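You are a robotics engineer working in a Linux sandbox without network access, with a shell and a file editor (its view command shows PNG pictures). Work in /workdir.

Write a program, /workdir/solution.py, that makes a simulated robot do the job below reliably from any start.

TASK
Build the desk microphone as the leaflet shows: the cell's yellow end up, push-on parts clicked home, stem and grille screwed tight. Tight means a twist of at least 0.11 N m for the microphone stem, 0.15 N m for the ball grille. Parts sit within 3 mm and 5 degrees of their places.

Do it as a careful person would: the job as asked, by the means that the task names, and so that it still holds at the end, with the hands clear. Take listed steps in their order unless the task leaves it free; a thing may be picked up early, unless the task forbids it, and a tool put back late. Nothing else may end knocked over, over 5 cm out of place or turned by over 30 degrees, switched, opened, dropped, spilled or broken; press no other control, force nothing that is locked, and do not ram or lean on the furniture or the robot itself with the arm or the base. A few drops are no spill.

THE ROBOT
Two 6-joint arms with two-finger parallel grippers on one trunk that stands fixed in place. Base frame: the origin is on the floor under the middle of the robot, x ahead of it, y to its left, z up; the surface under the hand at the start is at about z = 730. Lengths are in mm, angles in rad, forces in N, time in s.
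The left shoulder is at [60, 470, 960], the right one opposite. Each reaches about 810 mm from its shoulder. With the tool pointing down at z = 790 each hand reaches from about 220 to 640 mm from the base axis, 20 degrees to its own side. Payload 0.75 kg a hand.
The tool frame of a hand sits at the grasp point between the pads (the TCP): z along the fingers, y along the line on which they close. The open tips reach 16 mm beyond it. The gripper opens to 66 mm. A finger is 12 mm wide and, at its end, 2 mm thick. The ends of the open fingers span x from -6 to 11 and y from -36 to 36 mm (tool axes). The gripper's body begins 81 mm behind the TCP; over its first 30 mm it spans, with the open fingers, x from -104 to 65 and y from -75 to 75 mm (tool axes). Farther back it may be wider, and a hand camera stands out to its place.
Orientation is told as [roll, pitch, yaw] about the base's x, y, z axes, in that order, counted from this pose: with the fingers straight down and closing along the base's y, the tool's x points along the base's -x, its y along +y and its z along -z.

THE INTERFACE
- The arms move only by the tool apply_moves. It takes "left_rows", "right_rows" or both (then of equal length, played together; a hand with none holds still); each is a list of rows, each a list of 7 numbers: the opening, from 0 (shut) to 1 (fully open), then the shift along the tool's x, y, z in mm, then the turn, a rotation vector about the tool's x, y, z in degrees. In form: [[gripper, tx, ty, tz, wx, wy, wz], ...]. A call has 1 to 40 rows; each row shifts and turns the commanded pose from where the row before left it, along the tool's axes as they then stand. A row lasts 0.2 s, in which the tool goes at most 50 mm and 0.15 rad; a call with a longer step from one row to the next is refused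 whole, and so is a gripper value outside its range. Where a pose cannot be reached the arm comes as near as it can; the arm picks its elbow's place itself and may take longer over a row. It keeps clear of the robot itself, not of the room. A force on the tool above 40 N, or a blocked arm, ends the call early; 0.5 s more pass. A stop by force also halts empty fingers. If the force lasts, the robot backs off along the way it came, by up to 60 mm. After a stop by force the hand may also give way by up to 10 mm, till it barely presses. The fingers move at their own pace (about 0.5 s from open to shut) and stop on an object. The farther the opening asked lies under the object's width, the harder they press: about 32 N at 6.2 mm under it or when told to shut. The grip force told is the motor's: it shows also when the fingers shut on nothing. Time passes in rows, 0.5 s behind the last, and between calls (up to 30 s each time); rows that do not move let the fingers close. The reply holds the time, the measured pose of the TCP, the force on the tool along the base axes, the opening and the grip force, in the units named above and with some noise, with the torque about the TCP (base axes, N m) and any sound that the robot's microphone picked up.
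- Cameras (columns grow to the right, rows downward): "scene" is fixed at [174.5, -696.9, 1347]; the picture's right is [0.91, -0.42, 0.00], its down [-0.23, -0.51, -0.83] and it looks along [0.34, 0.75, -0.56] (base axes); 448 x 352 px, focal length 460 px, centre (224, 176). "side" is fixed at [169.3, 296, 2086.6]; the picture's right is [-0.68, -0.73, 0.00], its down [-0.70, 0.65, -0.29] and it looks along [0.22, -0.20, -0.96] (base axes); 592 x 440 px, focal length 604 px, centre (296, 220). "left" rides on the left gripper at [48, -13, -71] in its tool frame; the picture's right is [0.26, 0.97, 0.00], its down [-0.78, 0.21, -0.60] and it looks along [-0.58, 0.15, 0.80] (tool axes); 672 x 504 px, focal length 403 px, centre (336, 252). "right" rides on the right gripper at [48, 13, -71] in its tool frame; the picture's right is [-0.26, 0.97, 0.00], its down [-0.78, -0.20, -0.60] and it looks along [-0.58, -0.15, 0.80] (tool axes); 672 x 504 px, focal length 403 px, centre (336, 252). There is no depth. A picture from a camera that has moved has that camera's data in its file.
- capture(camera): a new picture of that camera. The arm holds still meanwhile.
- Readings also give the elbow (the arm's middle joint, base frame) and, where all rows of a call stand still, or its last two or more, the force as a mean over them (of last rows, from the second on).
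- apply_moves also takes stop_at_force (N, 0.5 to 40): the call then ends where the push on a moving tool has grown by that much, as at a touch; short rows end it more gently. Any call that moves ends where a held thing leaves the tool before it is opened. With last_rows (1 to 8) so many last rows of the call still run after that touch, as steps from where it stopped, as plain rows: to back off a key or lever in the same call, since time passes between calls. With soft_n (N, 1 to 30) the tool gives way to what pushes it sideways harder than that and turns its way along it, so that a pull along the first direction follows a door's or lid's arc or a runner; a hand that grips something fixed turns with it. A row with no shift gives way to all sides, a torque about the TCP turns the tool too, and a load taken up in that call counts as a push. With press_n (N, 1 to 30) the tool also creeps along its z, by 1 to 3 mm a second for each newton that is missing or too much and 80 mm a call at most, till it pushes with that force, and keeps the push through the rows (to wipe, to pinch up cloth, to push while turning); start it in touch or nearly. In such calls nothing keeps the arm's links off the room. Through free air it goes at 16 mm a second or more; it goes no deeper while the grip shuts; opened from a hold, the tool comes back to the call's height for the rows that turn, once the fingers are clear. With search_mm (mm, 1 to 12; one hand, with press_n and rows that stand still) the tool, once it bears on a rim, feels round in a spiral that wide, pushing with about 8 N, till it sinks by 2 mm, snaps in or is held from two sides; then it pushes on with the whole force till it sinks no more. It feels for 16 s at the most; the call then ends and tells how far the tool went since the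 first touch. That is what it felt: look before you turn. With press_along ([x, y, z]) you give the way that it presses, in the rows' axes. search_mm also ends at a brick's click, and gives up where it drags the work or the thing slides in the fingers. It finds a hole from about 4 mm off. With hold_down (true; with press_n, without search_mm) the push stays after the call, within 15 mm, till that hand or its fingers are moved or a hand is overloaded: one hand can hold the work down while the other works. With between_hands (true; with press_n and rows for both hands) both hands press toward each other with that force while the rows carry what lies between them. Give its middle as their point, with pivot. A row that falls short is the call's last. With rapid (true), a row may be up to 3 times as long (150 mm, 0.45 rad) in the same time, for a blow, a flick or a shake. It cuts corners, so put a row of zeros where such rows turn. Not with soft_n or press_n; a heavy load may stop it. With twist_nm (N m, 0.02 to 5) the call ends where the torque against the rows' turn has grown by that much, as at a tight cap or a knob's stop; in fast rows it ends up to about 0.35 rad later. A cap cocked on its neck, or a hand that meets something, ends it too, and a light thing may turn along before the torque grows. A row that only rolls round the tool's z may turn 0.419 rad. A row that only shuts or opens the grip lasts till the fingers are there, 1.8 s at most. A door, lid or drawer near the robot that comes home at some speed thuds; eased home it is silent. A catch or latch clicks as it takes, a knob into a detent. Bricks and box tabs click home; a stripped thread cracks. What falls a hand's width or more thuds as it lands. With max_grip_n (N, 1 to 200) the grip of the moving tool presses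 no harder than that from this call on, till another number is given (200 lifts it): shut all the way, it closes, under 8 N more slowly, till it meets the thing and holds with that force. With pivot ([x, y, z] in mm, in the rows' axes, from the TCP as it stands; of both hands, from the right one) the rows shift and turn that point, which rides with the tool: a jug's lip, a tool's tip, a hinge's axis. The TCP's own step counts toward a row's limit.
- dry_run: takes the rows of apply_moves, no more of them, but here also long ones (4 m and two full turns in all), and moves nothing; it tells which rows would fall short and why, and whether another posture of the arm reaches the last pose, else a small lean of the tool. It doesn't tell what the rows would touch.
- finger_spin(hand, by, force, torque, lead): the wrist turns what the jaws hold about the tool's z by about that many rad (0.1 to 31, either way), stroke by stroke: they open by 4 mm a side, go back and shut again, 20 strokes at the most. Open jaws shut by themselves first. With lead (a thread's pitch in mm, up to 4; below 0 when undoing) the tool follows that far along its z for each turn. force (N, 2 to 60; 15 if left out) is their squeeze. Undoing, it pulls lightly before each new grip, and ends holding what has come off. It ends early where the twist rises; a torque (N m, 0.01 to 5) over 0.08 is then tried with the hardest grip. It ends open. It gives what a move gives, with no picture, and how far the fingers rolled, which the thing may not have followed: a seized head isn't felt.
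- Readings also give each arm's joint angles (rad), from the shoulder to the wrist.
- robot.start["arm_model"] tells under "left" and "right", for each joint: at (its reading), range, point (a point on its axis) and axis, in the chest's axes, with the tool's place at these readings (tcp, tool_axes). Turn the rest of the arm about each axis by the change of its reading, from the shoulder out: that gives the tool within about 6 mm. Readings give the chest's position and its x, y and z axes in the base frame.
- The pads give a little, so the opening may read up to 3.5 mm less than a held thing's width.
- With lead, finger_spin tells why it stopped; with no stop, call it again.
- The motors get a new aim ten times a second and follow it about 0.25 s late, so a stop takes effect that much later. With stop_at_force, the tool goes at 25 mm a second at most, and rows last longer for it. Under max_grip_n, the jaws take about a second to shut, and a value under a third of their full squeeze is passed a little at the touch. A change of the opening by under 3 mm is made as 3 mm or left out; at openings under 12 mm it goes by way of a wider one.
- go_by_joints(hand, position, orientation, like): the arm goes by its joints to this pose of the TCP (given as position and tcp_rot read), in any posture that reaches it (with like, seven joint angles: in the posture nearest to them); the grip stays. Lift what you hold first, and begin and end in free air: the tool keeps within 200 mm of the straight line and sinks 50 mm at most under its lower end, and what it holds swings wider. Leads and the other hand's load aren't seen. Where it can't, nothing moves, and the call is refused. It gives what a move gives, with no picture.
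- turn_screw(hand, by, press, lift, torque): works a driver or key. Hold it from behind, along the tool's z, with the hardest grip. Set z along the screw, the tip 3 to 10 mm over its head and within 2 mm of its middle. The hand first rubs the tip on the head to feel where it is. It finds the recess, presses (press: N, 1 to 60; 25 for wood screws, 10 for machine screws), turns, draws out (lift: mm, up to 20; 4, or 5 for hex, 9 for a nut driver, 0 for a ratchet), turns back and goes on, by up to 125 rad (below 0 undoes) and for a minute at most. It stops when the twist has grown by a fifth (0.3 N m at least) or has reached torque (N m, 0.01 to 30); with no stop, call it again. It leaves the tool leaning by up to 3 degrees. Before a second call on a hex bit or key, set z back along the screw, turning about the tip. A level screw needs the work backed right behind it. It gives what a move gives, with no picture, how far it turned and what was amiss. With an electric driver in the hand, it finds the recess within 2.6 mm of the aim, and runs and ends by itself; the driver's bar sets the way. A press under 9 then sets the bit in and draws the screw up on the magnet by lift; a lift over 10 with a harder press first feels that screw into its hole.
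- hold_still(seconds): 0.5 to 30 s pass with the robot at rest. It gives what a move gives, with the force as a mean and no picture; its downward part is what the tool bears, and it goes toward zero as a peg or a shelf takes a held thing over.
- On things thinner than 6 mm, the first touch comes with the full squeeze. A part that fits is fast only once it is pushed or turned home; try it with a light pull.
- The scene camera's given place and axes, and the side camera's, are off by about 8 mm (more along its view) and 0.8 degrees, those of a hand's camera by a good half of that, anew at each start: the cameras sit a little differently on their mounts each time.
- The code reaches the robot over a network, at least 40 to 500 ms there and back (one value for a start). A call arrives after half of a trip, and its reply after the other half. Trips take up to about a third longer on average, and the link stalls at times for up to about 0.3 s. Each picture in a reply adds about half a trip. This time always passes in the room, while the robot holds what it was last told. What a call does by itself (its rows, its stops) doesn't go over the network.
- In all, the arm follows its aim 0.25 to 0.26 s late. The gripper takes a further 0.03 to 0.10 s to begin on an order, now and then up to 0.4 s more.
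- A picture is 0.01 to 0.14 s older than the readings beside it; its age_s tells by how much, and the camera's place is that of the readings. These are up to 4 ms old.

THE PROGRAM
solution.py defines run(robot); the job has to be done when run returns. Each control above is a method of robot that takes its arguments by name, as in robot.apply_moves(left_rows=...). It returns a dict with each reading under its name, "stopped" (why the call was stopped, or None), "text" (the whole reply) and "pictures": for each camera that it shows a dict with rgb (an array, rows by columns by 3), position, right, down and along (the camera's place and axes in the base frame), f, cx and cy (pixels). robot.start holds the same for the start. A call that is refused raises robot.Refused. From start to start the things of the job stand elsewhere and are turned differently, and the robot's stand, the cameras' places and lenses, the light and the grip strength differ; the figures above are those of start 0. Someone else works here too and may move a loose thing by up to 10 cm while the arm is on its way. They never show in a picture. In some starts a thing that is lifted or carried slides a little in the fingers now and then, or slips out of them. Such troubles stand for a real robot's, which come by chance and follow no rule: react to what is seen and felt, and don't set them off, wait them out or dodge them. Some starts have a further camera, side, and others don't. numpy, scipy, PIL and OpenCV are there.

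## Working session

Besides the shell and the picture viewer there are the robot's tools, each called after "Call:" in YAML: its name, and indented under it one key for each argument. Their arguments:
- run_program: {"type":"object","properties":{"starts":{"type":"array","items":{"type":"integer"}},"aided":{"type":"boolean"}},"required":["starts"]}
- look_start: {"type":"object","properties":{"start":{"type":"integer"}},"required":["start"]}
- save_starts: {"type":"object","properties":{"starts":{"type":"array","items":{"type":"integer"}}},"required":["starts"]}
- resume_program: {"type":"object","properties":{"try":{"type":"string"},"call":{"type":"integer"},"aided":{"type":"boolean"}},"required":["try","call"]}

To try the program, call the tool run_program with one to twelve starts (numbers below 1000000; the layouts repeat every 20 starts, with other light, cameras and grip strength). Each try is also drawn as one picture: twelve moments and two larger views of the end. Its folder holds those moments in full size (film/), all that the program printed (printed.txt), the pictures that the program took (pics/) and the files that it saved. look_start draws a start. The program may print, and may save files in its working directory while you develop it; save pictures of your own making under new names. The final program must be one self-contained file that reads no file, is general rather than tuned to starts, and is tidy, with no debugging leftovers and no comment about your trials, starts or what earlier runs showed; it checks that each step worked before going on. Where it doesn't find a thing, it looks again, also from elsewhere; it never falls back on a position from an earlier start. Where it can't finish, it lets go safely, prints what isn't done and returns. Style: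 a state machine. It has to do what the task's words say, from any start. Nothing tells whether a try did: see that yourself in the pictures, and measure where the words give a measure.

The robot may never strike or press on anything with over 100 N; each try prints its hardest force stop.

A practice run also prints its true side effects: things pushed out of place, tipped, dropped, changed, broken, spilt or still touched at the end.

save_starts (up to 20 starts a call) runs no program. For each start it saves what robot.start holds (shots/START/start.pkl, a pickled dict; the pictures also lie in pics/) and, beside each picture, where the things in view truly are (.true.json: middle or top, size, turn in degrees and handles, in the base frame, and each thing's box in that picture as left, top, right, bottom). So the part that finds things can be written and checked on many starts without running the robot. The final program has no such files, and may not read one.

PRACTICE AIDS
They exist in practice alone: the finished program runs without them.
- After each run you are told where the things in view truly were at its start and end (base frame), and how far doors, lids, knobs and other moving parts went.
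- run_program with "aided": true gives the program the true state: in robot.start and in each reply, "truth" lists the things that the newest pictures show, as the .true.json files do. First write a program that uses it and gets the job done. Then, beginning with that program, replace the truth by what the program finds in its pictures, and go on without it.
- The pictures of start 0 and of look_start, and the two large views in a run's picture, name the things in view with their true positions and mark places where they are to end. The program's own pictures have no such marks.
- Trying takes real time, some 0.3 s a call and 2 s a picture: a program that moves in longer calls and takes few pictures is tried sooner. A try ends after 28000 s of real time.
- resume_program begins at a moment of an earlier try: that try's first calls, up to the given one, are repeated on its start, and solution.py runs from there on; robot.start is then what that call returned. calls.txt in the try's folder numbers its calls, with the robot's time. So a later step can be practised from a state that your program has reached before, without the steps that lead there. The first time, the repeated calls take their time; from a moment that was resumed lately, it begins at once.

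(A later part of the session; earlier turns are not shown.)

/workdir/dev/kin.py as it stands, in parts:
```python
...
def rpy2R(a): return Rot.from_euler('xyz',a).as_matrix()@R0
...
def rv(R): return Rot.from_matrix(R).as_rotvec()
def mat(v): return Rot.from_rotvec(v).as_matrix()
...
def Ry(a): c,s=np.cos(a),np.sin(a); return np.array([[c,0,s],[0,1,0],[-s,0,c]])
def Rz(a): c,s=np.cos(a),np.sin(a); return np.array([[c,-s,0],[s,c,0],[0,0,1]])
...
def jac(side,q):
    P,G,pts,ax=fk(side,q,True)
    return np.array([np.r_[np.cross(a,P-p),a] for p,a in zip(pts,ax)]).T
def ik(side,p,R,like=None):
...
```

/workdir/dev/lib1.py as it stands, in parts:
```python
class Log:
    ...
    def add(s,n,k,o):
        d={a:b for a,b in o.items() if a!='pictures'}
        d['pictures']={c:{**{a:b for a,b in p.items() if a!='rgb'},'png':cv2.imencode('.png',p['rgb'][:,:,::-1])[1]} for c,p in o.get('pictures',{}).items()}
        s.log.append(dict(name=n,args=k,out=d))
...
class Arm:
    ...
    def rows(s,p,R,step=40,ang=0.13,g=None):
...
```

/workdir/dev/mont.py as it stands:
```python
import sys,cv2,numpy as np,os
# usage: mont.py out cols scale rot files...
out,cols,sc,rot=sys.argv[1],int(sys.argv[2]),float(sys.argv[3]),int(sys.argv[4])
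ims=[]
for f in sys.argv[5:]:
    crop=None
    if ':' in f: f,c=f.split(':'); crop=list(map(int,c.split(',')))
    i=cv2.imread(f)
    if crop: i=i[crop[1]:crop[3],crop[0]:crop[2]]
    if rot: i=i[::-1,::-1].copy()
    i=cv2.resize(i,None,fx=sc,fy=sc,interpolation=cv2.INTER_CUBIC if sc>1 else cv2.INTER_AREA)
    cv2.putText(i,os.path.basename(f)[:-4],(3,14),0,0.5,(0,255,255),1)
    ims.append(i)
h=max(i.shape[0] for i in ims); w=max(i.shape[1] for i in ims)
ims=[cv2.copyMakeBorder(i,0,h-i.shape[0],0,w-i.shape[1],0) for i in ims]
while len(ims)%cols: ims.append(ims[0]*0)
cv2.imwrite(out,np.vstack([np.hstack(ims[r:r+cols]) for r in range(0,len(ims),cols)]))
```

```bash
cd /workdir; python3 - <<'E'
import sys; sys.path.insert(0,'/workdir/dev')
from kin import *
np.set_printoptions(suppress=True,linewidth=200)
log=pickle.load(open('runs/003_start0/log.pkl','rb'))
for i,e in enumerate(log):
    if 'cp' not in e or e['side']!='left': continue
    s=e['side']; o=e['out']
    if (e['name']=='apply_moves' and (i<30 or 97<i<154)) or e['name']=='hold_still':
        p=np.array(o[s+'_position']); R=rpy2R(o[s+'_tcp_rot'])
        qc=ik(s,e['cp'],e['cR']); q=ik(s,p,R)
        tau=jac(s,q).T@np.r_[np.array(o[s+'_ft_force'])/1000,o[s+'_wrist_torque']]
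        print(i,o['clock'],np.round(e['cp']),np.round(p-e['cp'],1),np.round((q-qc)*1000).astype(int),np.round(tau,1)[:3])
E
```

```text
1 1.7 [ 300.  330. 1020.] [ 1.4 -1.2  0.5] [ 0  1 -2  1 -6  5] [ 0.  -0.2 -1.9]
4 6.3 [394. 330. 872.] [-4.7 -1.5  1.5] [  5 -14  14   8  -2  -2] [0.1 0.5 1.6]
6 8.1 [377. 281. 911.] [0.3 0.9 0.1] [-7  1 -2 11  5 -8] [ 0.   0.2 -1.4]
8 9.9 [360. 265. 895.] [-2.2  1.4  0.6] [-1 -8  9  2  0  2] [-0.   0.2  1.7]
10 12.8 [374.  31. 889.] [0.6 1.2 2.9] [-1  0 -9 -3 15  0] [-0.1  1.   2.5]
12 16.2 [476. 240. 931.] [ 0.4 -2.5 -6.4] [ 2 17 -6  7 -2  8] [ 0.3  0.  -1.9]
14 18.8 [477. 156. 867.] [-1.6  0.9  2.4] [-2 -6  3  6  8 -6] [-0.2  0.9  2.4]
16 21.0 [307. 161. 919.] [ 2.6 -2.2 -4.4] [ 0 17 -9 -3 -6  4] [-0.1  0.3 -1.5]
18 22.9 [456. 187. 889.] [-3.6  0.7  0.2] [ 3 -9 14 -1 -2 10] [-0.1  0.5  2.1]
20 25.2 [327. 278. 952.] [ 0.1 -3.3 -0.6] [ 6  6 -4  3 -3 10] [ 0.  -0.1 -1.4]
22 28.6 [350. -47. 947.] [-0.5 -0.   1.6] [  2  11 -26  -3  20 -13] [-1.2  1.   2.3]
24 32.5 [417. 272. 995.] [-3.3 -0.8 -6.4] [ 3  5 14  6 -5  5] [-0.3  0.8  0.3]
26 34.7 [464. 119. 938.] [-3.6  2.2 -0.9] [  1 -13  25   2  -9   0] [-0.1  1.   2.6]
28 36.5 [462. 214. 887.] [-0.6 -0.2 -7.9] [ 1 15  2  0 -8  8] [-0.  -0.3 -2.3]
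98 111.9 [382. 100. 900.] [-2.3  0.   1. ] [ 6 -6  6 -5  1  4] [-0.1  0.3  2.3]
99 112.8 [384. 100. 900.] [-3.2 -0.6  1.3] [ 8 -7  8 -7 -1  7] [0.5 0.4 2.1]
100 113.7 [386. 100. 900.] [-2.8 -0.3  1.3] [ 8 -8  9 -7 -2 12] [0.1 0.4 2.2]
101 114.6 [388. 100. 900.] [-3.1 -1.1  1.4] [ 9 -6  6 -7 -1 11] [0.  0.7 2.3]
102 115.5 [390. 100. 900.] [-3.4 -1.1  1.3] [10 -7  8 -7 -1 12] [0.2 0.1 2. ]
103 116.3 [392. 100. 900.] [-3.4 -1.1  0.8] [ 9 -6  7 -6 -1 11] [0.  0.9 2.4]
104 117.2 [394. 100. 900.] [-3.7 -0.7  0.9] [ 9 -8 12 -7 -4 11] [0.5 0.7 2. ]
105 118.1 [396. 100. 900.] [-2.7 -0.8  0.9] [ 8 -6  7 -7 -2 10] [-0.1  1.2  2.6]
106 119.0 [394. 100. 900.] [-0.5 -1.1  0.9] [ 5 -1 -1 -6  0  6] [-0.4 -0.2  0.1]
107 119.9 [392. 100. 900.] [ 1.7 -1.3  0.6] [  2   5 -10  -7   2   4] [ 0.  -0.9 -1.5]
108 120.8 [390. 100. 900.] [ 2.6 -0.1 -1.1] [ -2   9 -11  -6   4   0] [-0.2 -0.5 -1.6]
109 121.7 [388. 100. 900.] [ 2.4  0.7 -4.4] [-2 13 -6 -6  0 -1] [-0.3 -0.1 -1.8]
110 122.6 [386. 100. 900.] [ 1.6  0.8 -6.4] [-1 17 -7 -7  2  1] [-0.2 -0.4 -2.4]
111 123.5 [384. 100. 900.] [ 2.2  0.7 -6.5] [ -1  19 -10  -7   3   1] [ 0.  -0.  -2.1]
112 124.4 [382. 100. 900.] [ 2.3  0.7 -7.2] [-2 20 -9 -7  2  2] [ 0.2 -0.1 -2.2]
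113 125.3 [380. 100. 900.] [ 2.   1.3 -6.6] [-2 17 -6 -7  1  0] [-0.4 -0.1 -2.3]
114 126.2 [378. 100. 900.] [ 2.5  1.  -7. ] [-2 19 -8 -7  2  2] [ 0.2 -0.  -2.3]
115 127.1 [376. 100. 900.] [ 1.9  0.9 -6.8] [-2 17 -6 -5  0 -1] [-0.1 -0.2 -2.3]
116 128.0 [376. 102. 900.] [ 0.8 -0.5 -6.5] [  2  19 -10  -6   4   4] [ 0.1  0.1 -2. ]
117 128.9 [376. 104. 900.] [ 0.1 -1.3 -6.6] [  4  20 -10  -6   4   6] [-0.4 -0.2 -2.2]
118 129.8 [376. 106. 900.] [-1.2 -2.  -7.6] [ 7 20 -7 -6  0  9] [-0.2 -0.2 -2. ]
119 130.8 [376. 108. 900.] [-1.7 -2.2 -7.3] [ 8 19 -6 -6  1 10] [-0.  -0.2 -2.1]
120 131.7 [376. 110. 900.] [-1.6 -1.6 -6.7] [ 7 17 -5 -6  1 11] [ 0.1  0.3 -1.9]
121 132.6 [376. 112. 900.] [-1.1 -1.4 -6. ] [ 6 15 -5 -6  0 10] [ 0.7 -0.2 -2.1]
122 133.4 [376. 114. 900.] [-1.6 -2.1 -6. ] [ 8 16 -5 -6  1 10] [ 0.  -0.2 -2.1]
123 134.3 [376. 116. 900.] [-1.7 -2.7 -6.4] [ 9 18 -7 -6  0 11] [-0.1 -0.7 -2.6]
124 135.2 [376. 114. 900.] [-1.7 -0.6 -6.4] [ 6 12  2 -6 -3  8] [ 0.1  0.2 -0.6]
125 136.1 [376. 112. 900.] [-1.9  1.7 -6. ] [ 4  7 10 -7 -4  6] [-0.2  1.   1.3]
126 137.0 [376. 110. 900.] [-0.6  2.5 -3.4] [ 0  2  8 -5 -2  1] [-0.1  0.8  1.3]
127 137.9 [376. 108. 900.] [ 0.6  2.3 -0.5] [-2 -3  6 -6 -2  0] [-0.4  0.2  1.7]
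128 138.8 [376. 106. 900.] [0.4 2.4 0.9] [-2 -7  8 -6 -3  0] [0.1 0.3 1.9]
129 139.7 [376. 104. 900.] [1.  2.7 1. ] [-3 -6  7 -6 -2  1] [-0.   0.9  2.3]
130 140.7 [376. 102. 900.] [-0.1  3.   1. ] [ -2 -10  13  -6  -4   0] [0.1 0.3 2.1]
131 141.6 [376. 100. 900.] [0.6 3.3 1. ] [-3 -9 12 -6 -4 -1] [-0.4  0.8  2.3]
132 142.4 [376.  98. 900.] [0.7 3.3 1.3] [-3 -9 11 -6 -3 -1] [ 0.  -0.   1.9]
133 143.3 [376.  96. 900.] [0.8 3.  1.1] [-3 -8 10 -6 -3 -1] [-0.1  0.3  1.7]
134 144.2 [376.  96. 902.] [0.7 2.9 0. ] [-3 -5  8 -6 -1 -1] [0.2 0.6 1.8]
135 145.1 [376.  96. 904.] [ 0.3  3.3 -1.5] [-2 -3 10 -8 -1  0] [-0.4  0.4  1.9]
136 146.0 [376.  96. 906.] [-0.3  3.  -2.2] [-1 -1  9 -7  0  2] [-0.3  0.2  1.5]
137 146.9 [376.  96. 908.] [-0.6  2.8 -3.4] [ 0  1 11 -7 -3  2] [-0.4  0.9  1.4]
138 147.8 [376.  96. 910.] [-1.1  3.3 -5.1] [ 0  3 13 -7 -3  2] [-0.   1.1  1.4]
139 148.7 [376.  96. 912.] [-1.1  3.4 -5.5] [ 0  4 12 -6 -2  1] [0.1 1.4 1.5]
140 149.6 [376.  96. 914.] [-0.9  3.3 -6.6] [-1  6 13 -6 -4  1] [0.1 1.1 1.3]
141 150.5 [376.  96. 916.] [-1.1  3.4 -6.9] [ 0  7 12 -6 -1  1] [0.1 1.1 1.3]
142 151.3 [376.  96. 914.] [-0.3  2.6 -4.9] [ 0  6  7 -7  0  2] [-0.4  0.8  0.7]
143 152.2 [376.  96. 912.] [-0.1  1.9 -2.6] [ 0  4  2 -6  3  1] [-0.3  0.4  0.7]
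144 153.2 [376.  96. 910.] [ 1.   0.9 -0.7] [ 0  2 -2 -8  2  2] [-0.2  0.5  0.1]
145 154.0 [376.  96. 908.] [1.5 0.2 1.3] [ 0 -1 -4 -7  1  2] [ 0.1 -0.3 -0.3]
146 154.9 [376.  96. 906.] [ 2.  -0.8  3.2] [ 1 -2 -8 -7  3  3] [ 0.2 -1.  -1.3]
147 155.8 [376.  96. 904.] [ 2.2 -1.   4.1] [  0  -3 -10  -6   4   2] [ 0.3 -1.2 -0.9]
148 156.7 [376.  96. 902.] [ 2.4 -1.   5.3] [ 0 -5 -9 -6  3  2] [-0.5 -1.1 -0.8]
149 157.5 [376.  96. 900.] [ 2.4 -1.5  5.6] [  1  -5 -10  -8   3   3] [ 0.1 -1.1 -1.1]
150 158.5 [376.  96. 898.] [ 2.6 -1.8  5.9] [  1  -5 -13  -8   4   4] [ 0.4 -0.9 -0.6]
151 159.4 [376.  96. 896.] [ 2.  -1.2  5.7] [ 2 -7 -7 -8  2  4] [-0.1 -1.  -1. ]
152 163.1 [376.  96. 896.] [ 1.9 -1.1  5. ] [ 1 -6 -8 -7  3  3] [-0.  -0.7 -0.3]
153 164.7 [376.  96. 896.] [ 1.2 -1.3  4.8] [ 2 -5 -9 -5  5  3] [-0.3 -0.5 -0.1]
```

```bash
cd /workdir; P=runs/003_start0/pics; python3 dev/mont.py v/a.png 6 0.42 1 $(ls $P/*_right.png | sed -n 2,37p)
```

```text
(no output)
```

View /workdir/v/a.png

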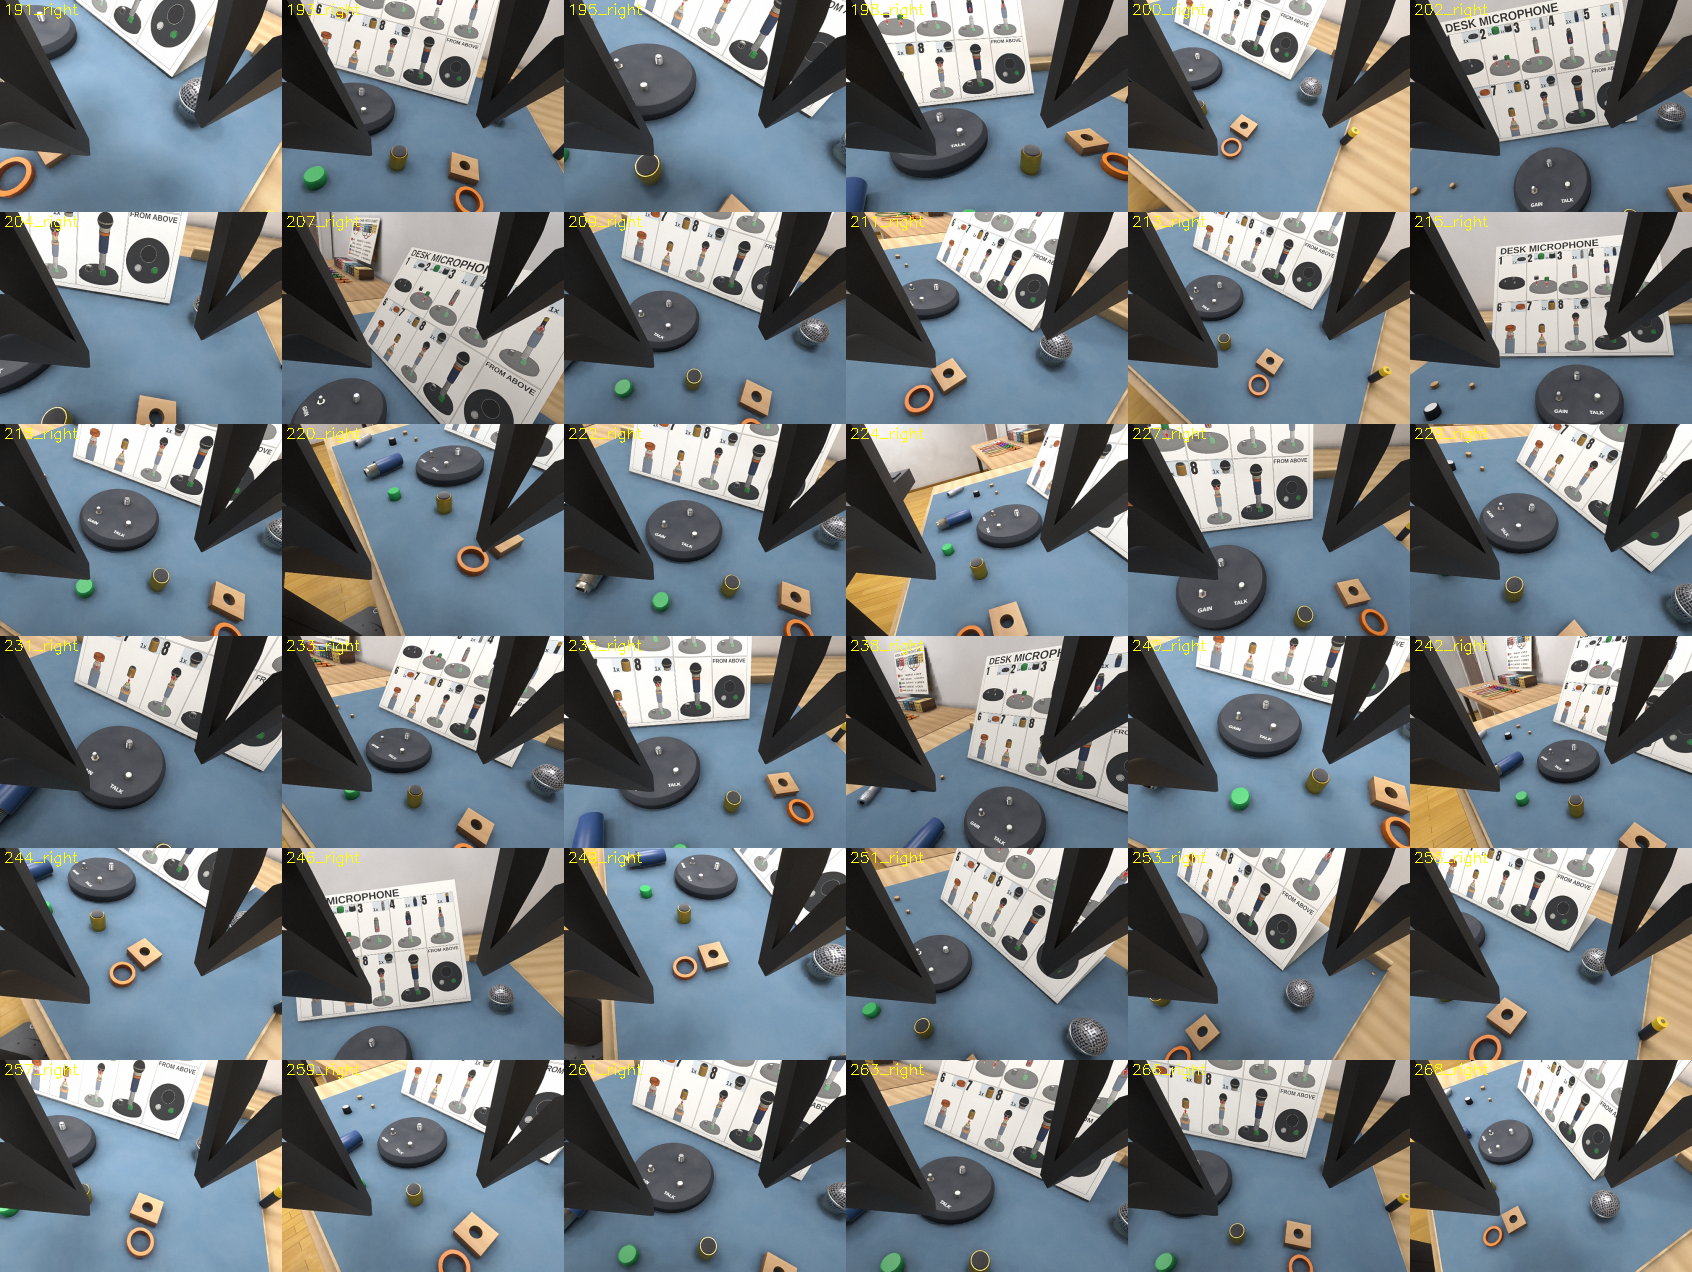

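```bash
cd /workdir; P=runs/003_start0/pics; python3 dev/mont.py v/a.png 2 1.3 0 $P/215_right.png $P/246_right.png
```

```text
(no output)
```

View /workdir/v/a.png

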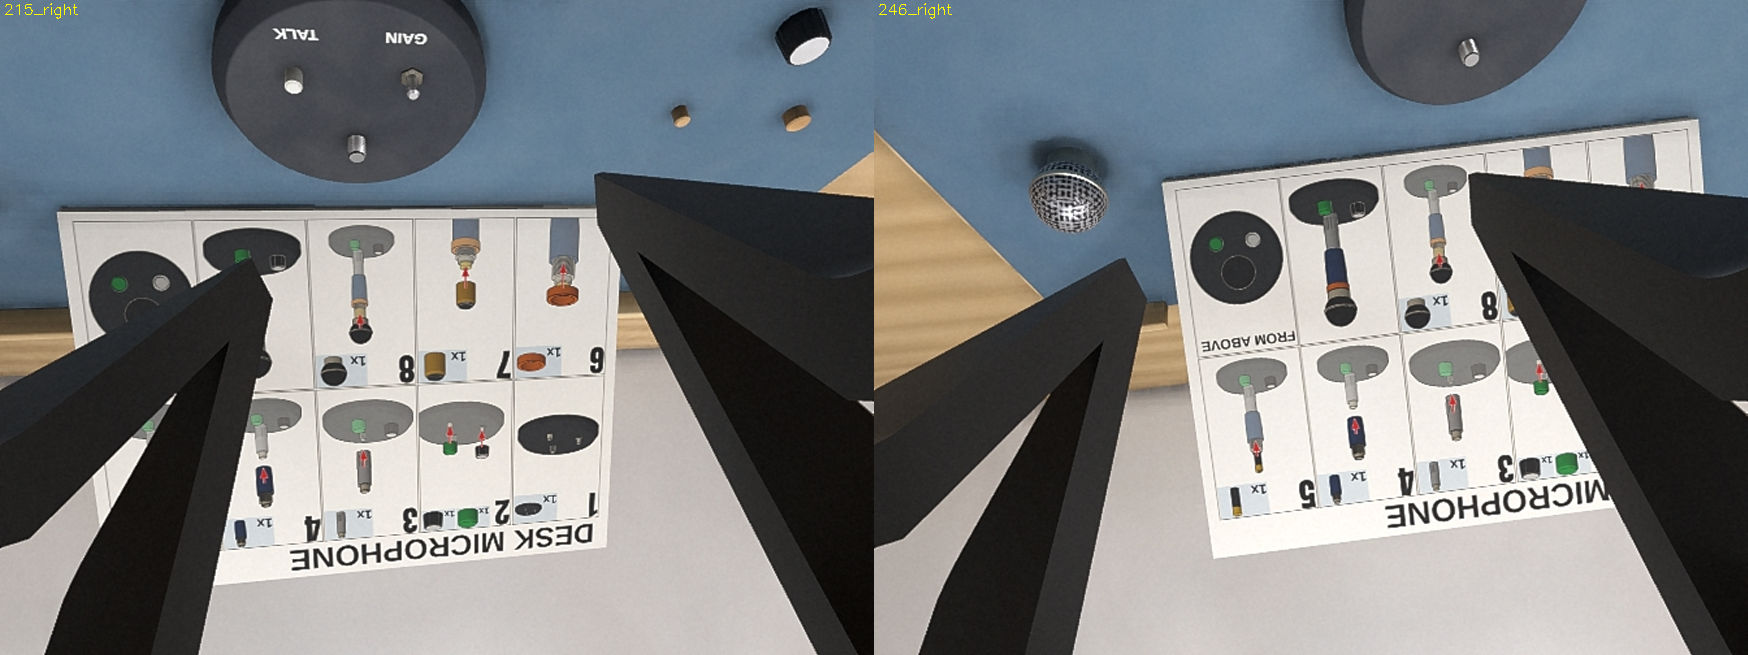

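```bash
cd /workdir; cat > dev/leaf.py <<'E'
import sys; sys.path.insert(0,'/workdir/dev')
from kin import *
np.set_printoptions(suppress=True,linewidth=200)
def load(run,cams=('left','right')):
    log=pickle.load(open(f'/workdir/runs/{run}/log.pkl','rb')); out=[]
    for i,e in enumerate(log):
        for c,p in e['out'].get('pictures',{}).items():
            if c in cams:
                d=dict(p); d['bgr']=cv2.imdecode(p['png'],1); d['rgb']=d['bgr'][:,:,::-1]; d['cam']=c; d['i']=i; d['o']=e['out']; d['e']=e; d['run']=run
                d['Rc']=np.array([p['right'],p['down'],p['along']]).T; d['pc']=np.array(p['position'])
                out.append(d)
    return out
S=2.0; M=10  # texture: px per mm, margin
def K(f=402.8): return np.array([[f,0,335.5],[0,f,251.5],[0,0,1.]])
A=np.array([[S,0,M*S],[0,S,M*S],[0,0,1.]])   # leaflet mm (u right, v down) -> texture px
SZ=(int((420+2*M)*S),int((297+2*M)*S))
def Hof(r,t): R=mat(r); return K()@np.c_[R[:,0],R[:,1],t]@np.linalg.inv(A)
def fmask(ps):
    mx=np.percentile(np.array([p['bgr'].max(2) for p in ps if p['o'][p['cam']+'_width']>60]),92,axis=0)
    return cv2.dilate((mx<95).astype(np.uint8),np.ones((9,9),np.uint8))
def warp(p,r,t,img=None):
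    H=Hof(r,t); fl=cv2.WARP_INVERSE_MAP|cv2.INTER_CUBIC
    w=cv2.warpPerspective(p['bgr'] if img is None else img,H,SZ,flags=fl)
    m=cv2.warpPerspective(1-p['fm'],H,SZ,flags=cv2.WARP_INVERSE_MAP|cv2.INTER_NEAREST)
    return w,m
def ng(w,m):
    g=cv2.cvtColor(w,cv2.COLOR_BGR2GRAY).astype(np.float32)
    mm=m.copy(); mm[:30]=0; mm[-30:]=0; mm[:,:30]=0; mm[:,-30:]=0
    return g/np.percentile(g[mm>0],80) if mm.sum()>100 else g
def track(p,tex,pts,r,t,rad=10,hw=14):
    w,m=warp(p,r,t); g=ng(w,m); ids=[];uv=[]; H=Hof(r,t)
    for k,(x,y) in enumerate(pts):
        a=hw+rad
        if x<a or y<a or x>=SZ[0]-a or y>=SZ[1]-a or m[y-hw-2:y+hw+3,x-hw-2:x+hw+3].min()==0: continue
        c=cv2.matchTemplate(g[y-a:y+a+1,x-a:x+a+1],tex[y-hw:y+hw+1,x-hw:x+hw+1],cv2.TM_CCOEFF_NORMED)
        _,v,_,(i,j)=cv2.minMaxLoc(c)
        if v<0.85 or min(i,j)==0 or max(i,j)==2*rad: continue
        gx=(c[j,i+1]-c[j,i-1])/2; gy=(c[j+1,i]-c[j-1,i])/2
        Hs=np.array([[c[j,i+1]+c[j,i-1]-2*v,(c[j+1,i+1]+c[j-1,i-1]-c[j+1,i-1]-c[j-1,i+1])/4],[0,c[j+1,i]+c[j-1,i]-2*v]]); Hs[1,0]=Hs[0,1]
        if np.linalg.eigvalsh(Hs).max()>-1e-3: continue
        d=-np.linalg.solve(Hs,[gx,gy])
        if np.abs(d).max()>1: continue
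        q=H@[x+i-rad+d[0],y+j-rad+d[1],1]; ids.append(k); uv.append(q[:2]/q[2])
    return np.array(ids,int),np.array(uv)
def pnp(X,uv,r,t):
    X3=np.c_[X,np.zeros(len(X))]; keep=np.ones(len(X),bool)
    for th in (3,1.5,1.0,1.0):
        _,r,t=cv2.solvePnP(X3[keep],uv[keep],K(),None,r.reshape(3,1).copy(),t.reshape(3,1).copy(),True); r=r.ravel(); t=t.ravel()
        e=np.linalg.norm(cv2.projectPoints(X3,r,t,K(),None)[0][:,0]-uv,axis=1); keep=e<th
        if keep.sum()<10: return None
    return r,t,keep,np.sqrt(np.mean(e[keep]**2))
sift=cv2.SIFT_create(contrastThreshold=0.02)
def leafworld(bx,by,tilt=30):
    a=np.radians(tilt); Rl=np.array([[0,-1,0],[-np.sin(a),0,-np.cos(a)],[np.cos(a),0,-np.sin(a)]]).T
    return Rl,np.array([bx+123+297*np.sin(a),by+210,745+297*np.cos(a)])
def initial(p,kp,des,Rl,pl):
    R=p['Rc'].T@Rl; t=p['Rc'].T@(pl-p['pc']); r=rv(R)
    w,m=warp(p,r,t)
    if m.sum()<20000: return None
    k2,d2=sift.detectAndCompute(cv2.cvtColor(w,cv2.COLOR_BGR2GRAY),cv2.erode(m,np.ones((7,7),np.uint8)))
    if d2 is None or len(k2)<10: return None
    ms=[a for a,b in cv2.BFMatcher().knnMatch(d2,des,k=2) if a.distance<0.8*b.distance and np.hypot(*np.subtract(k2[a.queryIdx].pt,kp[a.trainIdx].pt))<120]
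    if len(ms)<10: return None
    uv=cv2.perspectiveTransform(np.array([[k2[a.queryIdx].pt for a in ms]]),Hof(r,t))[0]
    X=np.array([kp[a.trainIdx].pt for a in ms])/S-M
    okk,r,t,inl=cv2.solvePnPRansac(np.c_[X,np.zeros(len(X))],uv,K(),None,r.reshape(3,1).copy(),t.reshape(3,1).copy(),True,reprojectionError=3)
    if not okk or len(inl)<8: return None
    return r.ravel(),t.ravel()
E
cat > dev/leaf1.py <<'E'
from leaf import *
ps=load('003_start0')
for c in ('left','right'):
    q=[p for p in ps if p['cam']==c]; fm=fmask(q)
    for p in q: p['fm']=fm
ps=[p for p in ps if p['o'][p['cam']+'_width']>60]
im=cv2.imread('/workdir/runs/003_start0/pics/246_right.png')
p0=min(ps,key=lambda p:np.abs(p['bgr'].astype(int)-im).mean())
Rl,pl=leafworld(473,50)
n,rs,ts=cv2.solveP3P(np.array([[420,297,0],[0,297,0],[420,0,0.]]),np.array([[221.5,140],[634.6,92.3],[260.8,429.]]),K(),None,cv2.SOLVEPNP_P3P)
k=np.argmin([np.linalg.norm(rv(mat(r.ravel()).T@p0['Rc'].T@Rl)) for r in rs])
p0['r'],p0['t']=rs[k].ravel(),ts[k].ravel()
def build():
    ws=[];ms=[]
    for p in ps:
        if 'r' in p:
            w,m=warp(p,p['r'],p['t']); ws.append(np.where(m>0,ng(w,m),np.nan))
    import warnings; warnings.simplefilter('ignore')
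    tex=np.nanmedian(np.array(ws),0); m=np.isfinite(tex).astype(np.uint8); m[:22]=0;m[-22:]=0;m[:,:22]=0;m[:,-22:]=0
    tex=np.nan_to_num(tex,nan=1.0).astype(np.float32); t8=np.clip(tex*220,0,255).astype(np.uint8)
    pts=cv2.goodFeaturesToTrack(tex,500,0.01,12,mask=cv2.erode(m,np.ones((31,31),np.uint8)),blockSize=15)[:,0].astype(int)
    return tex,t8,m,pts
from scipy.optimize import least_squares
from scipy.sparse import lil_matrix
for it in range(4):
    tex,t8,m,pts=build(); kp,des=sift.detectAndCompute(t8,m); X=pts/S-M
    for p in ps:
        rt=(p['r'],p['t']) if 'r' in p else initial(p,kp,des,Rl,pl)
        p.pop('r',None)
        if rt is None: continue
        for rep in range(2):
            ids,uv=track(p,tex,pts,*rt); res=pnp(X[ids],uv,*rt) if len(ids)>15 else None
            if res is None: break
            rt=res[:2]
        if res is None: continue
        p['r'],p['t']=rt; p['ids'],p['uv'],p['rms']=ids,uv,res[3]
    g=[p for p in ps if 'r' in p]; print(it,len(g),len(pts),np.median([p['rms'] for p in g]))
    # planar bundle adjustment by alternation-free Gauss-Newton
    ci=np.concatenate([[k]*len(p['ids']) for k,p in enumerate(g)]); pi=np.concatenate([p['ids'] for p in g]); uv=np.vstack([p['uv'] for p in g])
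    def f(x):
        c=x[:6*len(g)].reshape(-1,6); P=x[6*len(g):-4].reshape(-1,2); ff,k1,du,dv=x[-4:]
        Y=Rot.from_rotvec(c[ci,:3]).apply(np.c_[P[pi],np.zeros(len(pi))])+c[ci,3:]*100; n=Y[:,:2]/Y[:,2:]
        n=n*(1+k1*(n*n).sum(1,keepdims=True))
        return np.r_[(n*(402.8+ff*10)+[335.5+du*10,251.5+dv*10]-uv).ravel(),0.01*(P-X).ravel(),x[-4:]*(0.01 if it==3 else 1000)]
    x0=np.r_[np.concatenate([np.r_[p['r'],p['t']/100] for p in g]),X.ravel(),0,0,0,0]
    sp=lil_matrix((2*len(ci)+X.size+4,len(x0)),dtype=int); rr=np.arange(len(ci))
    for a in range(2):
        for b in range(6): sp[2*rr+a,ci*6+b]=1
        for b in range(2): sp[2*rr+a,6*len(g)+pi*2+b]=1
    sp[:2*len(ci),-4:]=1
    for k in range(X.size+4): sp[2*len(ci)+k,6*len(g)+k]=1
    from scipy.optimize._numdiff import approx_derivative,group_columns
    from scipy.sparse import diags
    grp=group_columns(sp); x=x0
    for s in range(8):
        r=f(x); w=1/(1+(r/0.5)**2); w[2*len(ci):]=1; J=approx_derivative(f,x,method='2-point',sparsity=(sp,grp)); JW=diags(w)@J
        x=x-np.linalg.solve((J.T@JW).toarray(),JW.T@r)
    print('ba',np.median(np.abs(f(x)[:2*len(ci)])),x[-4:]*[10,1,10,10],np.abs(x[6*len(g):-4]-X.ravel()).mean())
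    if it<3:
        for k,p in enumerate(g): p['r'],p['t']=x[6*k:6*k+3],x[6*k+3:6*k+6]*100
cv2.imwrite('/workdir/v/tex.png',t8); pickle.dump((tex,t8,m,pts),open('/workdir/dev/tex.pkl','wb'))
E
cd dev; time python3 leaf1.py
```

```text
Traceback (most recent call last):
  File "/workdir/dev/leaf1.py", line 4, in <module>
    q=[p for p in ps if p['cam']==c]; fm=fmask(q)
                                         ~~~~~^^^
  File "/workdir/dev/leaf.py", line 19, in fmask
    mx=np.percentile(np.array([p['bgr'].max(2) for p in ps if p['o'][p['cam']+'_width']>60]),92,axis=0)
                                                              ~~~~~~^^^^^^^^^^^^^^^^^^^
KeyError: 'left_width'

real	0m1.101s
user	0m1.153s
sys	0m0.110s
```

View /workdir/v/tex.png

```text
The path /workdir/v/tex.png does not exist. Please provide a valid path.
```

```bash
cd /workdir/dev; python3 - <<'E'
from kin import *
np.set_printoptions(suppress=True,linewidth=200,precision=4)
for side in ('left','right'):
    ts=[];Rs=[]
    for s in range(20):
        st=pickle.load(open(f'/workdir/shots/{s}/start.pkl','rb')); p=st['pictures'][side]
        R=rpy2R(st[side+'_tcp_rot']); ts.append(R.T@(p['position']-st[side+'_position'])); Rs.append(R.T@np.array([p['right'],p['down'],p['along']]).T)
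    print(side,np.mean(ts,0),np.std(ts,0)); print(np.mean(Rs,0).T, np.std(Rs,0).max(), Rot.from_matrix(Rs).mean().as_rotvec())
log=pickle.load(open('../runs/003_start0/log.pkl','rb'))
print([ (k,v) for k,v in log[5]['out'].items() if k not in('pictures','truth')])
E
python3 - <<'E'
import re
s=open('/workdir/dev/leaf.py').read()
s=s.replace("""    for i,e in enumerate(log):
""","""    for i,e in enumerate(log):
        if 'left_position' in e['out']: last=e['out']
""").replace("d['o']=e['out']","d['o']=last")
open('/workdir/dev/leaf.py','w').write(s)
E
time python3 leaf1.py
```

```text
left [ 48.1289 -12.5585 -70.2424] [0.5217 0.5617 0.2629]
[[ 0.2562  0.9666  0.0001]
 [-0.7754  0.2056 -0.597 ]
 [-0.5771  0.1528  0.8022]] 0.0010337754163076021 [-0.5441 -0.4188  1.2639]
right [ 47.8509  12.8011 -70.8929] [0.5078 0.5185 0.1388]
[[-0.2561  0.9667 -0.0002]
 [-0.7754 -0.2055 -0.5971]
 [-0.5772 -0.1527  0.8022]] 0.0009681097061972856 [-0.4487 -0.5827  1.7593]
[('stopped', None), ('text', 'taken'), ('taken', '')]
0 80 269 0.19158159118803386
ba 0.05239615783756335 [-0.00001533  0.00008078 -0.00002026 -0.00001549] 0.13918416691280716
1 89 304 0.11241043497594318
ba 0.04231273596499818 [-0.00001638  0.00005051 -0.00002799  0.00001363] 0.022980856121948837
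2 89 306 0.10722833625893444
ba 0.04240979434113967 [-0.00001837  0.00004747 -0.00002817  0.00001714] 0.020306712671408305
3 89 305 0.10643226712124029
ba 0.04244407296388886 [-0.16077285  0.00010517 -0.18246992  0.08110456] 0.020765305547887712
real	0m54.002s
user	0m57.756s
sys	0m6.195s
```

View /workdir/v/tex.png

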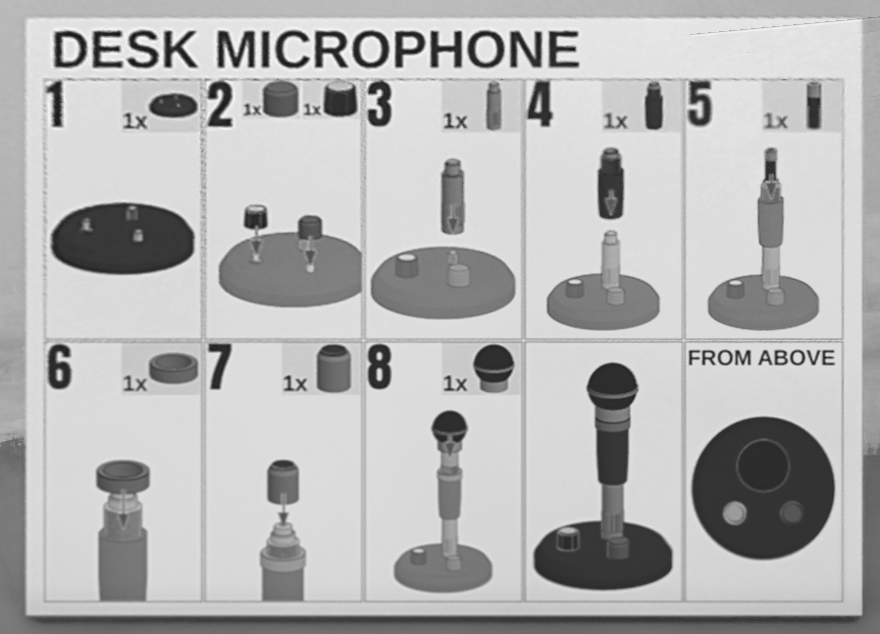

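```bash
cd /workdir/dev; cat >> leaf.py <<'E'
def poses(run,bx,by,fms=None):
    tex,t8,m,pts=pickle.load(open('/workdir/dev/tex.pkl','rb')); kp,des=sift.detectAndCompute(t8,m); X=pts/S-M
    ps=load(run); Rl,pl=leafworld(bx,by)
    for c in ('left','right'):
        q=[p for p in ps if p['cam']==c]; fm=fmask(q)
        for p in q: p['fm']=fm
    for p in ps:
        rt=initial(p,kp,des,Rl,pl)
        if rt is None: continue
        for rep in range(3):
            ids,uv=track(p,tex,pts,*rt); res=pnp(X[ids],uv,*rt) if len(ids)>15 else None
            if res is None: break
            rt=res[:2]
        if res is None: continue
        p['r'],p['t']=rt; p['n']=res[2].sum(); p['rms']=res[3]; p['X']=X[ids][res[2]]; p['uv']=uv[res[2]]
    return ps
def truth(s):
    import json,glob
    T={}
    for f in glob.glob(f'/workdir/shots/{s}/pics/*.true.json'):
        for t in json.load(open(f))['things']: T[t['name'].replace('microphone ','').split()[-1]]=t
    return T
E
cat > leaf2.py <<'E'
from leaf import *
allp=[]
for s in (0,5,11):
    b=truth(s)['base']['centre']; ps=poses(f'003_start{s}',b[0],b[1])
    for p in ps: p['s']=s; p['b']=np.array([b[0],b[1],0.]); p.pop('fm'); p.pop('rgb'); p.pop('bgr'); p.pop('e')
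    allp+=[p for p in ps if 'r' in p]
pickle.dump(allp,open('cal.pkl','wb')); print(len(allp))
E
python3 leaf2.py; cat > leaf3.py <<'E'
from leaf import *
from scipy.optimize import least_squares
ps=pickle.load(open('cal.pkl','rb')); Rl,pl=leafworld(0,0)
obs=[]
for p in ps:
    if p['n']<60 or p['o'][p['cam']+'_width']<60: continue
    T=truth(p['s']); im=cv2.imdecode(p['png'],1); hsv=cv2.cvtColor(im,cv2.COLOR_BGR2HSV).astype(int)
    for name,z,m in (('cap',748,(abs(hsv[...,0]-68)<15)&(hsv[...,1]>90)&(hsv[...,2]>30)),('ring',745,(hsv[...,0]<16)&(hsv[...,1]>140))):
        W=np.array(T[name]['centre'][:2]+[z])-p['b']; Y=mat(p['r'])@Rl.T@(W-pl)+p['t']
        if Y[2]<50: continue
        u=(K()@Y)[:2]/Y[2]
        cs,_=cv2.findContours(m.astype(np.uint8),cv2.RETR_EXTERNAL,cv2.CHAIN_APPROX_NONE)
        for c in cs:
            h=cv2.convexHull(c); mo=cv2.moments(h)
            if mo['m00']<200 or c.min()<2 or c[:,0,0].max()>669 or cv2.contourArea(c)<0.95*mo['m00']: continue
            v=np.array([mo['m10'],mo['m01']])/mo['m00']
            if np.linalg.norm(v-u)<40: obs.append((p,W,v,name))
print(len(obs))
def f(x):
    R=Ry(x[0])@Rl@Rz(x[5]); out=[]
    for p,W,v,n in obs:
        Y=mat(p['r'])@R.T@(W-pl-x[1:4])/(1+x[4])+p['t']; out.append(((K()@Y)[:2]/Y[2]-v)*Y[2]/403)
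    return np.concatenate(out)
r=least_squares(f,np.zeros(6),loss='soft_l1',f_scale=0.5); print(np.degrees(r.x[0]),r.x,np.median(abs(r.fun)))
print(np.sqrt(np.diag(np.linalg.inv(r.jac.T@r.jac))))
pickle.dump((Ry(r.x[0])@Rl@Rz(r.x[5]),pl+r.x[1:4],1+r.x[4]),open('leafpose.pkl','wb'))
E
python3 leaf3.py
```

```text
292
102
0.06990261737322484 [ 0.00122003  0.23139767  2.96206955  1.51738615  0.00395309 -0.00081823] 0.10957596259065178
[0.00245239 0.70428744 0.5887517  0.89263124 0.00099894 0.00135082]
```

```bash
cd /workdir/dev; cat >> leaf.py <<'E'
CAMR={'left':mat([-0.5441,-0.4188,1.2639]),'right':mat([-0.4487,-0.5827,1.7593])}
CAMT={'left':np.array([48.0,-12.7,-70.6]),'right':np.array([48.0,12.7,-70.6])}
def truecam(p):
    Rl,pl,sc=pickle.load(open('/workdir/dev/leafpose.pkl','rb'))
    R=Rl@mat(p['r']).T; return pl+p['b']-R@p['t']*sc,R
E
cat > leaf4.py <<'E'
from leaf import *
ps=pickle.load(open('cal.pkl','rb'))
for s in (0,5,11):
  for c in ('left','right'):
    g=[p for p in ps if p['s']==s and p['cam']==c and p['n']>40]; rows=[]
    for p in g:
        pc,Rc=truecam(p); Rt=Rc@CAMR[c].T; Pt=pc-Rt@CAMT[c]; Rr=p['Rc']@CAMR[c].T; Pr=p['pc']-Rr@CAMT[c]
        q=ik(c,Pr,Rr); qt=ik(c,Pt,Rt)
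        rows.append(np.r_[Pt-Pr,np.degrees(rv(Rt@Rr.T)),np.degrees(rv(Rr.T@Rt)),np.degrees(qt-q)])
        if s==0 and c=='left': print(p['i'],p['n'],np.round(q,1),np.round(rows[-1][:3],1),np.round(rows[-1][3:6],1),np.round(rows[-1][9:],1))
    print(s,c,len(g),np.round(np.mean(rows,0),1),'\n          ',np.round(np.std(rows,0),1))
E
python3 leaf4.py
```

```text
0 72 [0.7 0.3 1.4 0.  1.5 0.7] [ 2.5  5.5 -6. ] [ 0.6  2.8 -0.5] [-1.4  1.5 -1.   1.4  2.  -2. ]
7 111 [ 0.5  0.   2.1  0.2  0.7 -0.9] [ 1.6 -0.5 -6. ] [-0.3  2.6 -0.1] [-0.9  2.  -1.5  2.   1.9 -1.8]
11 53 [ 0.9  0.7  1.  -0.   1.4  0.9] [ 4.3  7.7 -6.6] [ 1.3  2.5 -0.3] [-1.3  1.6 -1.6  1.3  2.5 -1.9]
13 47 [ 0.5  0.5  1.4  0.   1.3 -1. ] [-0.4  1.4 -5.4] [-0.3  2.9 -0.3] [-0.8  1.8 -1.8  1.7  2.5 -1.5]
15 43 [ 0.7  0.6  1.3 -0.   1.2  0.1] [ 2.3  4.4 -6.4] [ 0.4  2.7 -0. ] [-1.   1.9 -2.3  1.4  2.7 -1.6]
19 85 [ 0.6  0.4  1.6 -0.   1.   0.1] [ 3.   3.8 -6.5] [0.4 2.7 0.1] [-1.1  1.9 -2.1  1.6  2.6 -1.7]
21 55 [ 0.6 -0.   2.   0.   1.2 -0.3] [ 1.5  1.9 -5.3] [ 0.1  2.9 -0.1] [-1.3  1.9 -1.2  1.6  1.7 -2. ]
23 237 [ 1.2  0.9  0.5 -0.5  1.6  1.6] [ 9.2 10.9 -8.2] [2.2 2.4 0.4] [-1.7  1.3 -1.4  1.4  2.2 -2.4]
25 83 [ 0.5  0.2  1.6  0.   1.4 -0.7] [ 0.   0.7 -5.5] [-0.4  2.9 -0.4] [-0.9  1.7 -1.2  1.7  1.9 -1.5]
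27 106 [ 0.8  0.5  1.2 -0.1  1.3 -0.2] [ 3.1  5.  -7.7] [ 0.8  2.8 -0. ] [-1.2  1.9 -2.1  1.6  2.5 -1.8]
29 42 [ 0.6  0.5  1.4 -0.   1.2 -0.4] [ 1.   2.6 -5.5] [ 0.   2.9 -0. ] [-0.9  1.9 -2.1  1.6  2.6 -1.5]
33 63 [ 0.6  0.2  1.8  0.   1.2 -0.1] [ 1.6  2.7 -5.5] [ 0.2  2.9 -0.1] [-1.2  1.8 -1.4  1.5  2.  -1.8]
35 166 [ 0.4  0.1  2.2  0.4  0.5 -1.1] [ 3.4 -1.9 -5.9] [-0.5  2.4 -0.2] [-0.8  2.1 -1.9  2.   2.3 -1.7]
37 43 [ 1.   0.9  0.8 -0.   1.5  1.3] [ 5.4  9.1 -6.3] [ 1.6  2.6 -0.5] [-1.4  1.7 -2.   1.4  3.  -2. ]
39 63 [ 1.   0.4  1.6 -0.1  1.2  0.7] [ 5.1  8.1 -6.8] [1.5 2.4 0.1] [-1.6  1.4 -0.9  1.4  2.  -2.2]
41 47 [ 0.8  0.7  1.1 -0.   1.4 -0.1] [ 2.6  4.9 -5.7] [ 0.6  2.8 -0.4] [-1.1  1.9 -2.3  1.5  2.8 -1.7]
43 71 [ 1.1  0.6  1.3 -0.3  1.3  0.7] [ 6.3  9.5 -6.6] [1.8 2.4 0.4] [-1.6  1.3 -1.1  1.3  2.1 -2.2]
45 81 [ 0.5  0.3  1.5  0.   1.3 -0.2] [ 1.2  1.7 -5.4] [-0.2  2.9 -0.1] [-1.   1.9 -1.8  1.6  2.4 -1.6]
47 61 [ 1.   0.9  0.7 -0.1  1.5  0.5] [ 5.7  7.  -7.4] [ 1.5  2.5 -0.6] [-1.3  2.6 -3.8  1.5  3.7 -2.1]
49 52 [ 0.6  0.1  1.9 -0.   1.1 -0.2] [ 1.   2.2 -5.5] [0.2 2.8 0.1] [-1.1  1.8 -1.3  1.5  1.9 -1.7]
51 125 [ 0.9  0.3  1.5 -0.   0.9  0.3] [ 5.5  4.4 -8.2] [ 1.3  2.4 -0.2] [-1.4  1.8 -1.6  1.8  2.4 -2.1]
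53 49 [ 0.6  0.1  2.   0.   1.  -0. ] [ 1.4  2.5 -5.1] [0.1 2.8 0.2] [-1.3  1.9 -1.3  1.5  1.9 -1.8]
55 49 [ 0.7  0.5  1.4  0.1  1.2 -0. ] [ 1.8  3.  -4.7] [ 0.1  2.8 -0.3] [-1.   1.8 -2.   1.5  2.7 -1.5]
57 74 [ 0.8  0.7  0.9 -0.   1.5  0.1] [ 2.7  4.6 -6.1] [ 0.6  2.8 -0.6] [-1.1  2.1 -2.5  1.5  2.9 -1.7]
61 73 [ 0.5  0.2  1.7  0.   1.2 -0.5] [ 0.7  1.1 -5.4] [-0.2  2.9 -0.1] [-1.   1.9 -1.5  1.6  2.1 -1.6]
63 59 [0.9 0.2 2.  0.1 0.8 0.1] [ 4.6  4.3 -7.4] [1.2 2.3 0.1] [-1.5  1.7 -1.3  1.8  2.1 -2.2]
65 62 [ 0.6  0.1  1.8  0.   1.2 -0. ] [ 1.6  2.2 -5.2] [ 0.1  2.9 -0. ] [-1.2  1.9 -1.5  1.6  2.1 -1.8]
67 153 [ 0.9  0.5  1.3 -0.3  1.2  0.2] [ 6.   6.3 -8.4] [1.5 2.5 0.2] [-1.4  1.8 -1.8  1.7  2.3 -2.1]
71 154 [ 0.7  0.3  2.  -0.2  0.4  0.4] [ 7.7  6.7 -8.2] [1.3 2.1 1. ] [-1.5  1.9 -2.1  2.7  2.4 -3. ]
75 60 [ 1.   0.3  1.8 -0.3  1.1  1. ] [ 5.3  9.4 -6.2] [1.6 2.5 0.6] [-1.9  1.4 -0.9  1.3  1.9 -2.3]
77 44 [ 0.9  0.5  1.4 -0.   1.3  0.9] [ 3.7  7.3 -5.7] [ 1.   2.7 -0.1] [-1.4  1.5 -1.4  1.4  2.5 -2. ]
81 47 [ 0.9  0.5  1.3 -0.   1.3  0.5] [ 4.1  6.5 -5.4] [ 1.   2.8 -0.2] [-1.5  1.7 -1.8  1.5  2.7 -2.1]
83 45 [ 0.9  0.5  1.3 -0.   1.3  0.9] [ 3.3  7.  -6.4] [ 1.   2.5 -0.1] [-1.3  1.5 -1.2  1.2  2.2 -1.8]
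91 46 [ 0.9  0.5  1.3 -0.   1.3  0.9] [ 3.8  7.  -5.6] [ 1.   2.7 -0.1] [-1.4  1.6 -1.6  1.4  2.6 -1.9]
93 50 [ 0.9  0.5  1.3 -0.   1.3  0.5] [ 4.   6.2 -5.3] [ 1.   2.8 -0.2] [-1.4  1.7 -1.8  1.5  2.7 -2. ]
97 45 [ 0.9  0.5  1.3 -0.   1.3  0.9] [ 3.7  6.9 -5.8] [ 1.   2.7 -0.1] [-1.4  1.6 -1.5  1.4  2.5 -1.9]
154 42 [ 0.9  0.5  1.3 -0.   1.3  0.9] [ 4.2  6.9 -5.2] [ 1.1  2.9 -0.1] [-1.5  1.7 -1.9  1.5  2.9 -2. ]
162 45 [ 0.9  0.5  1.3 -0.   1.3  0.9] [ 4.   7.3 -5.2] [ 1.   2.8 -0.1] [-1.5  1.6 -1.6  1.5  2.7 -2. ]
0 left 38 [ 3.4  4.9 -6.2  0.7  2.7 -0.1  0.5  2.2  0.1 -1.3  1.8 -1.7  1.6  2.4 -1.9] 
           [2.1 3.  1.  0.7 0.2 0.3 1.5 0.7 0.4 0.3 0.3 0.5 0.3 0.4 0.3]
0 right 33 [ 0.7  6.4  0.9 -4.5 -5.9  3.3  5.7 -2.1 -3.9  3.3  1.1 -1.6 -8.   0.6  1.8] 
           [3.2 2.9 2.7 1.  1.  1.2 1.7 3.5 1.8 0.2 0.7 1.3 0.2 0.6 0.3]
5 left 34 [-1.3  2.5  6.3 -3.5  2.1  5.1  2.3 -0.7 -5.4 -1.6 -1.5  1.1  4.1 -0.5  2.1] 
           [3.7 2.6 2.5 0.5 0.8 0.6 1.4 2.3 0.9 0.5 0.3 0.7 0.2 0.4 0.5]Traceback (most recent call last):
  File "/workdir/dev/leaf4.py", line 9, in <module>
    rows.append(np.r_[Pt-Pr,np.degrees(rv(Rt@Rr.T)),np.degrees(rv(Rr.T@Rt)),np.degrees(qt-q)])
                                                                                       ~~^~
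TypeError: unsupported operand type(s) for -: 'NoneType' and 'NoneType'
```

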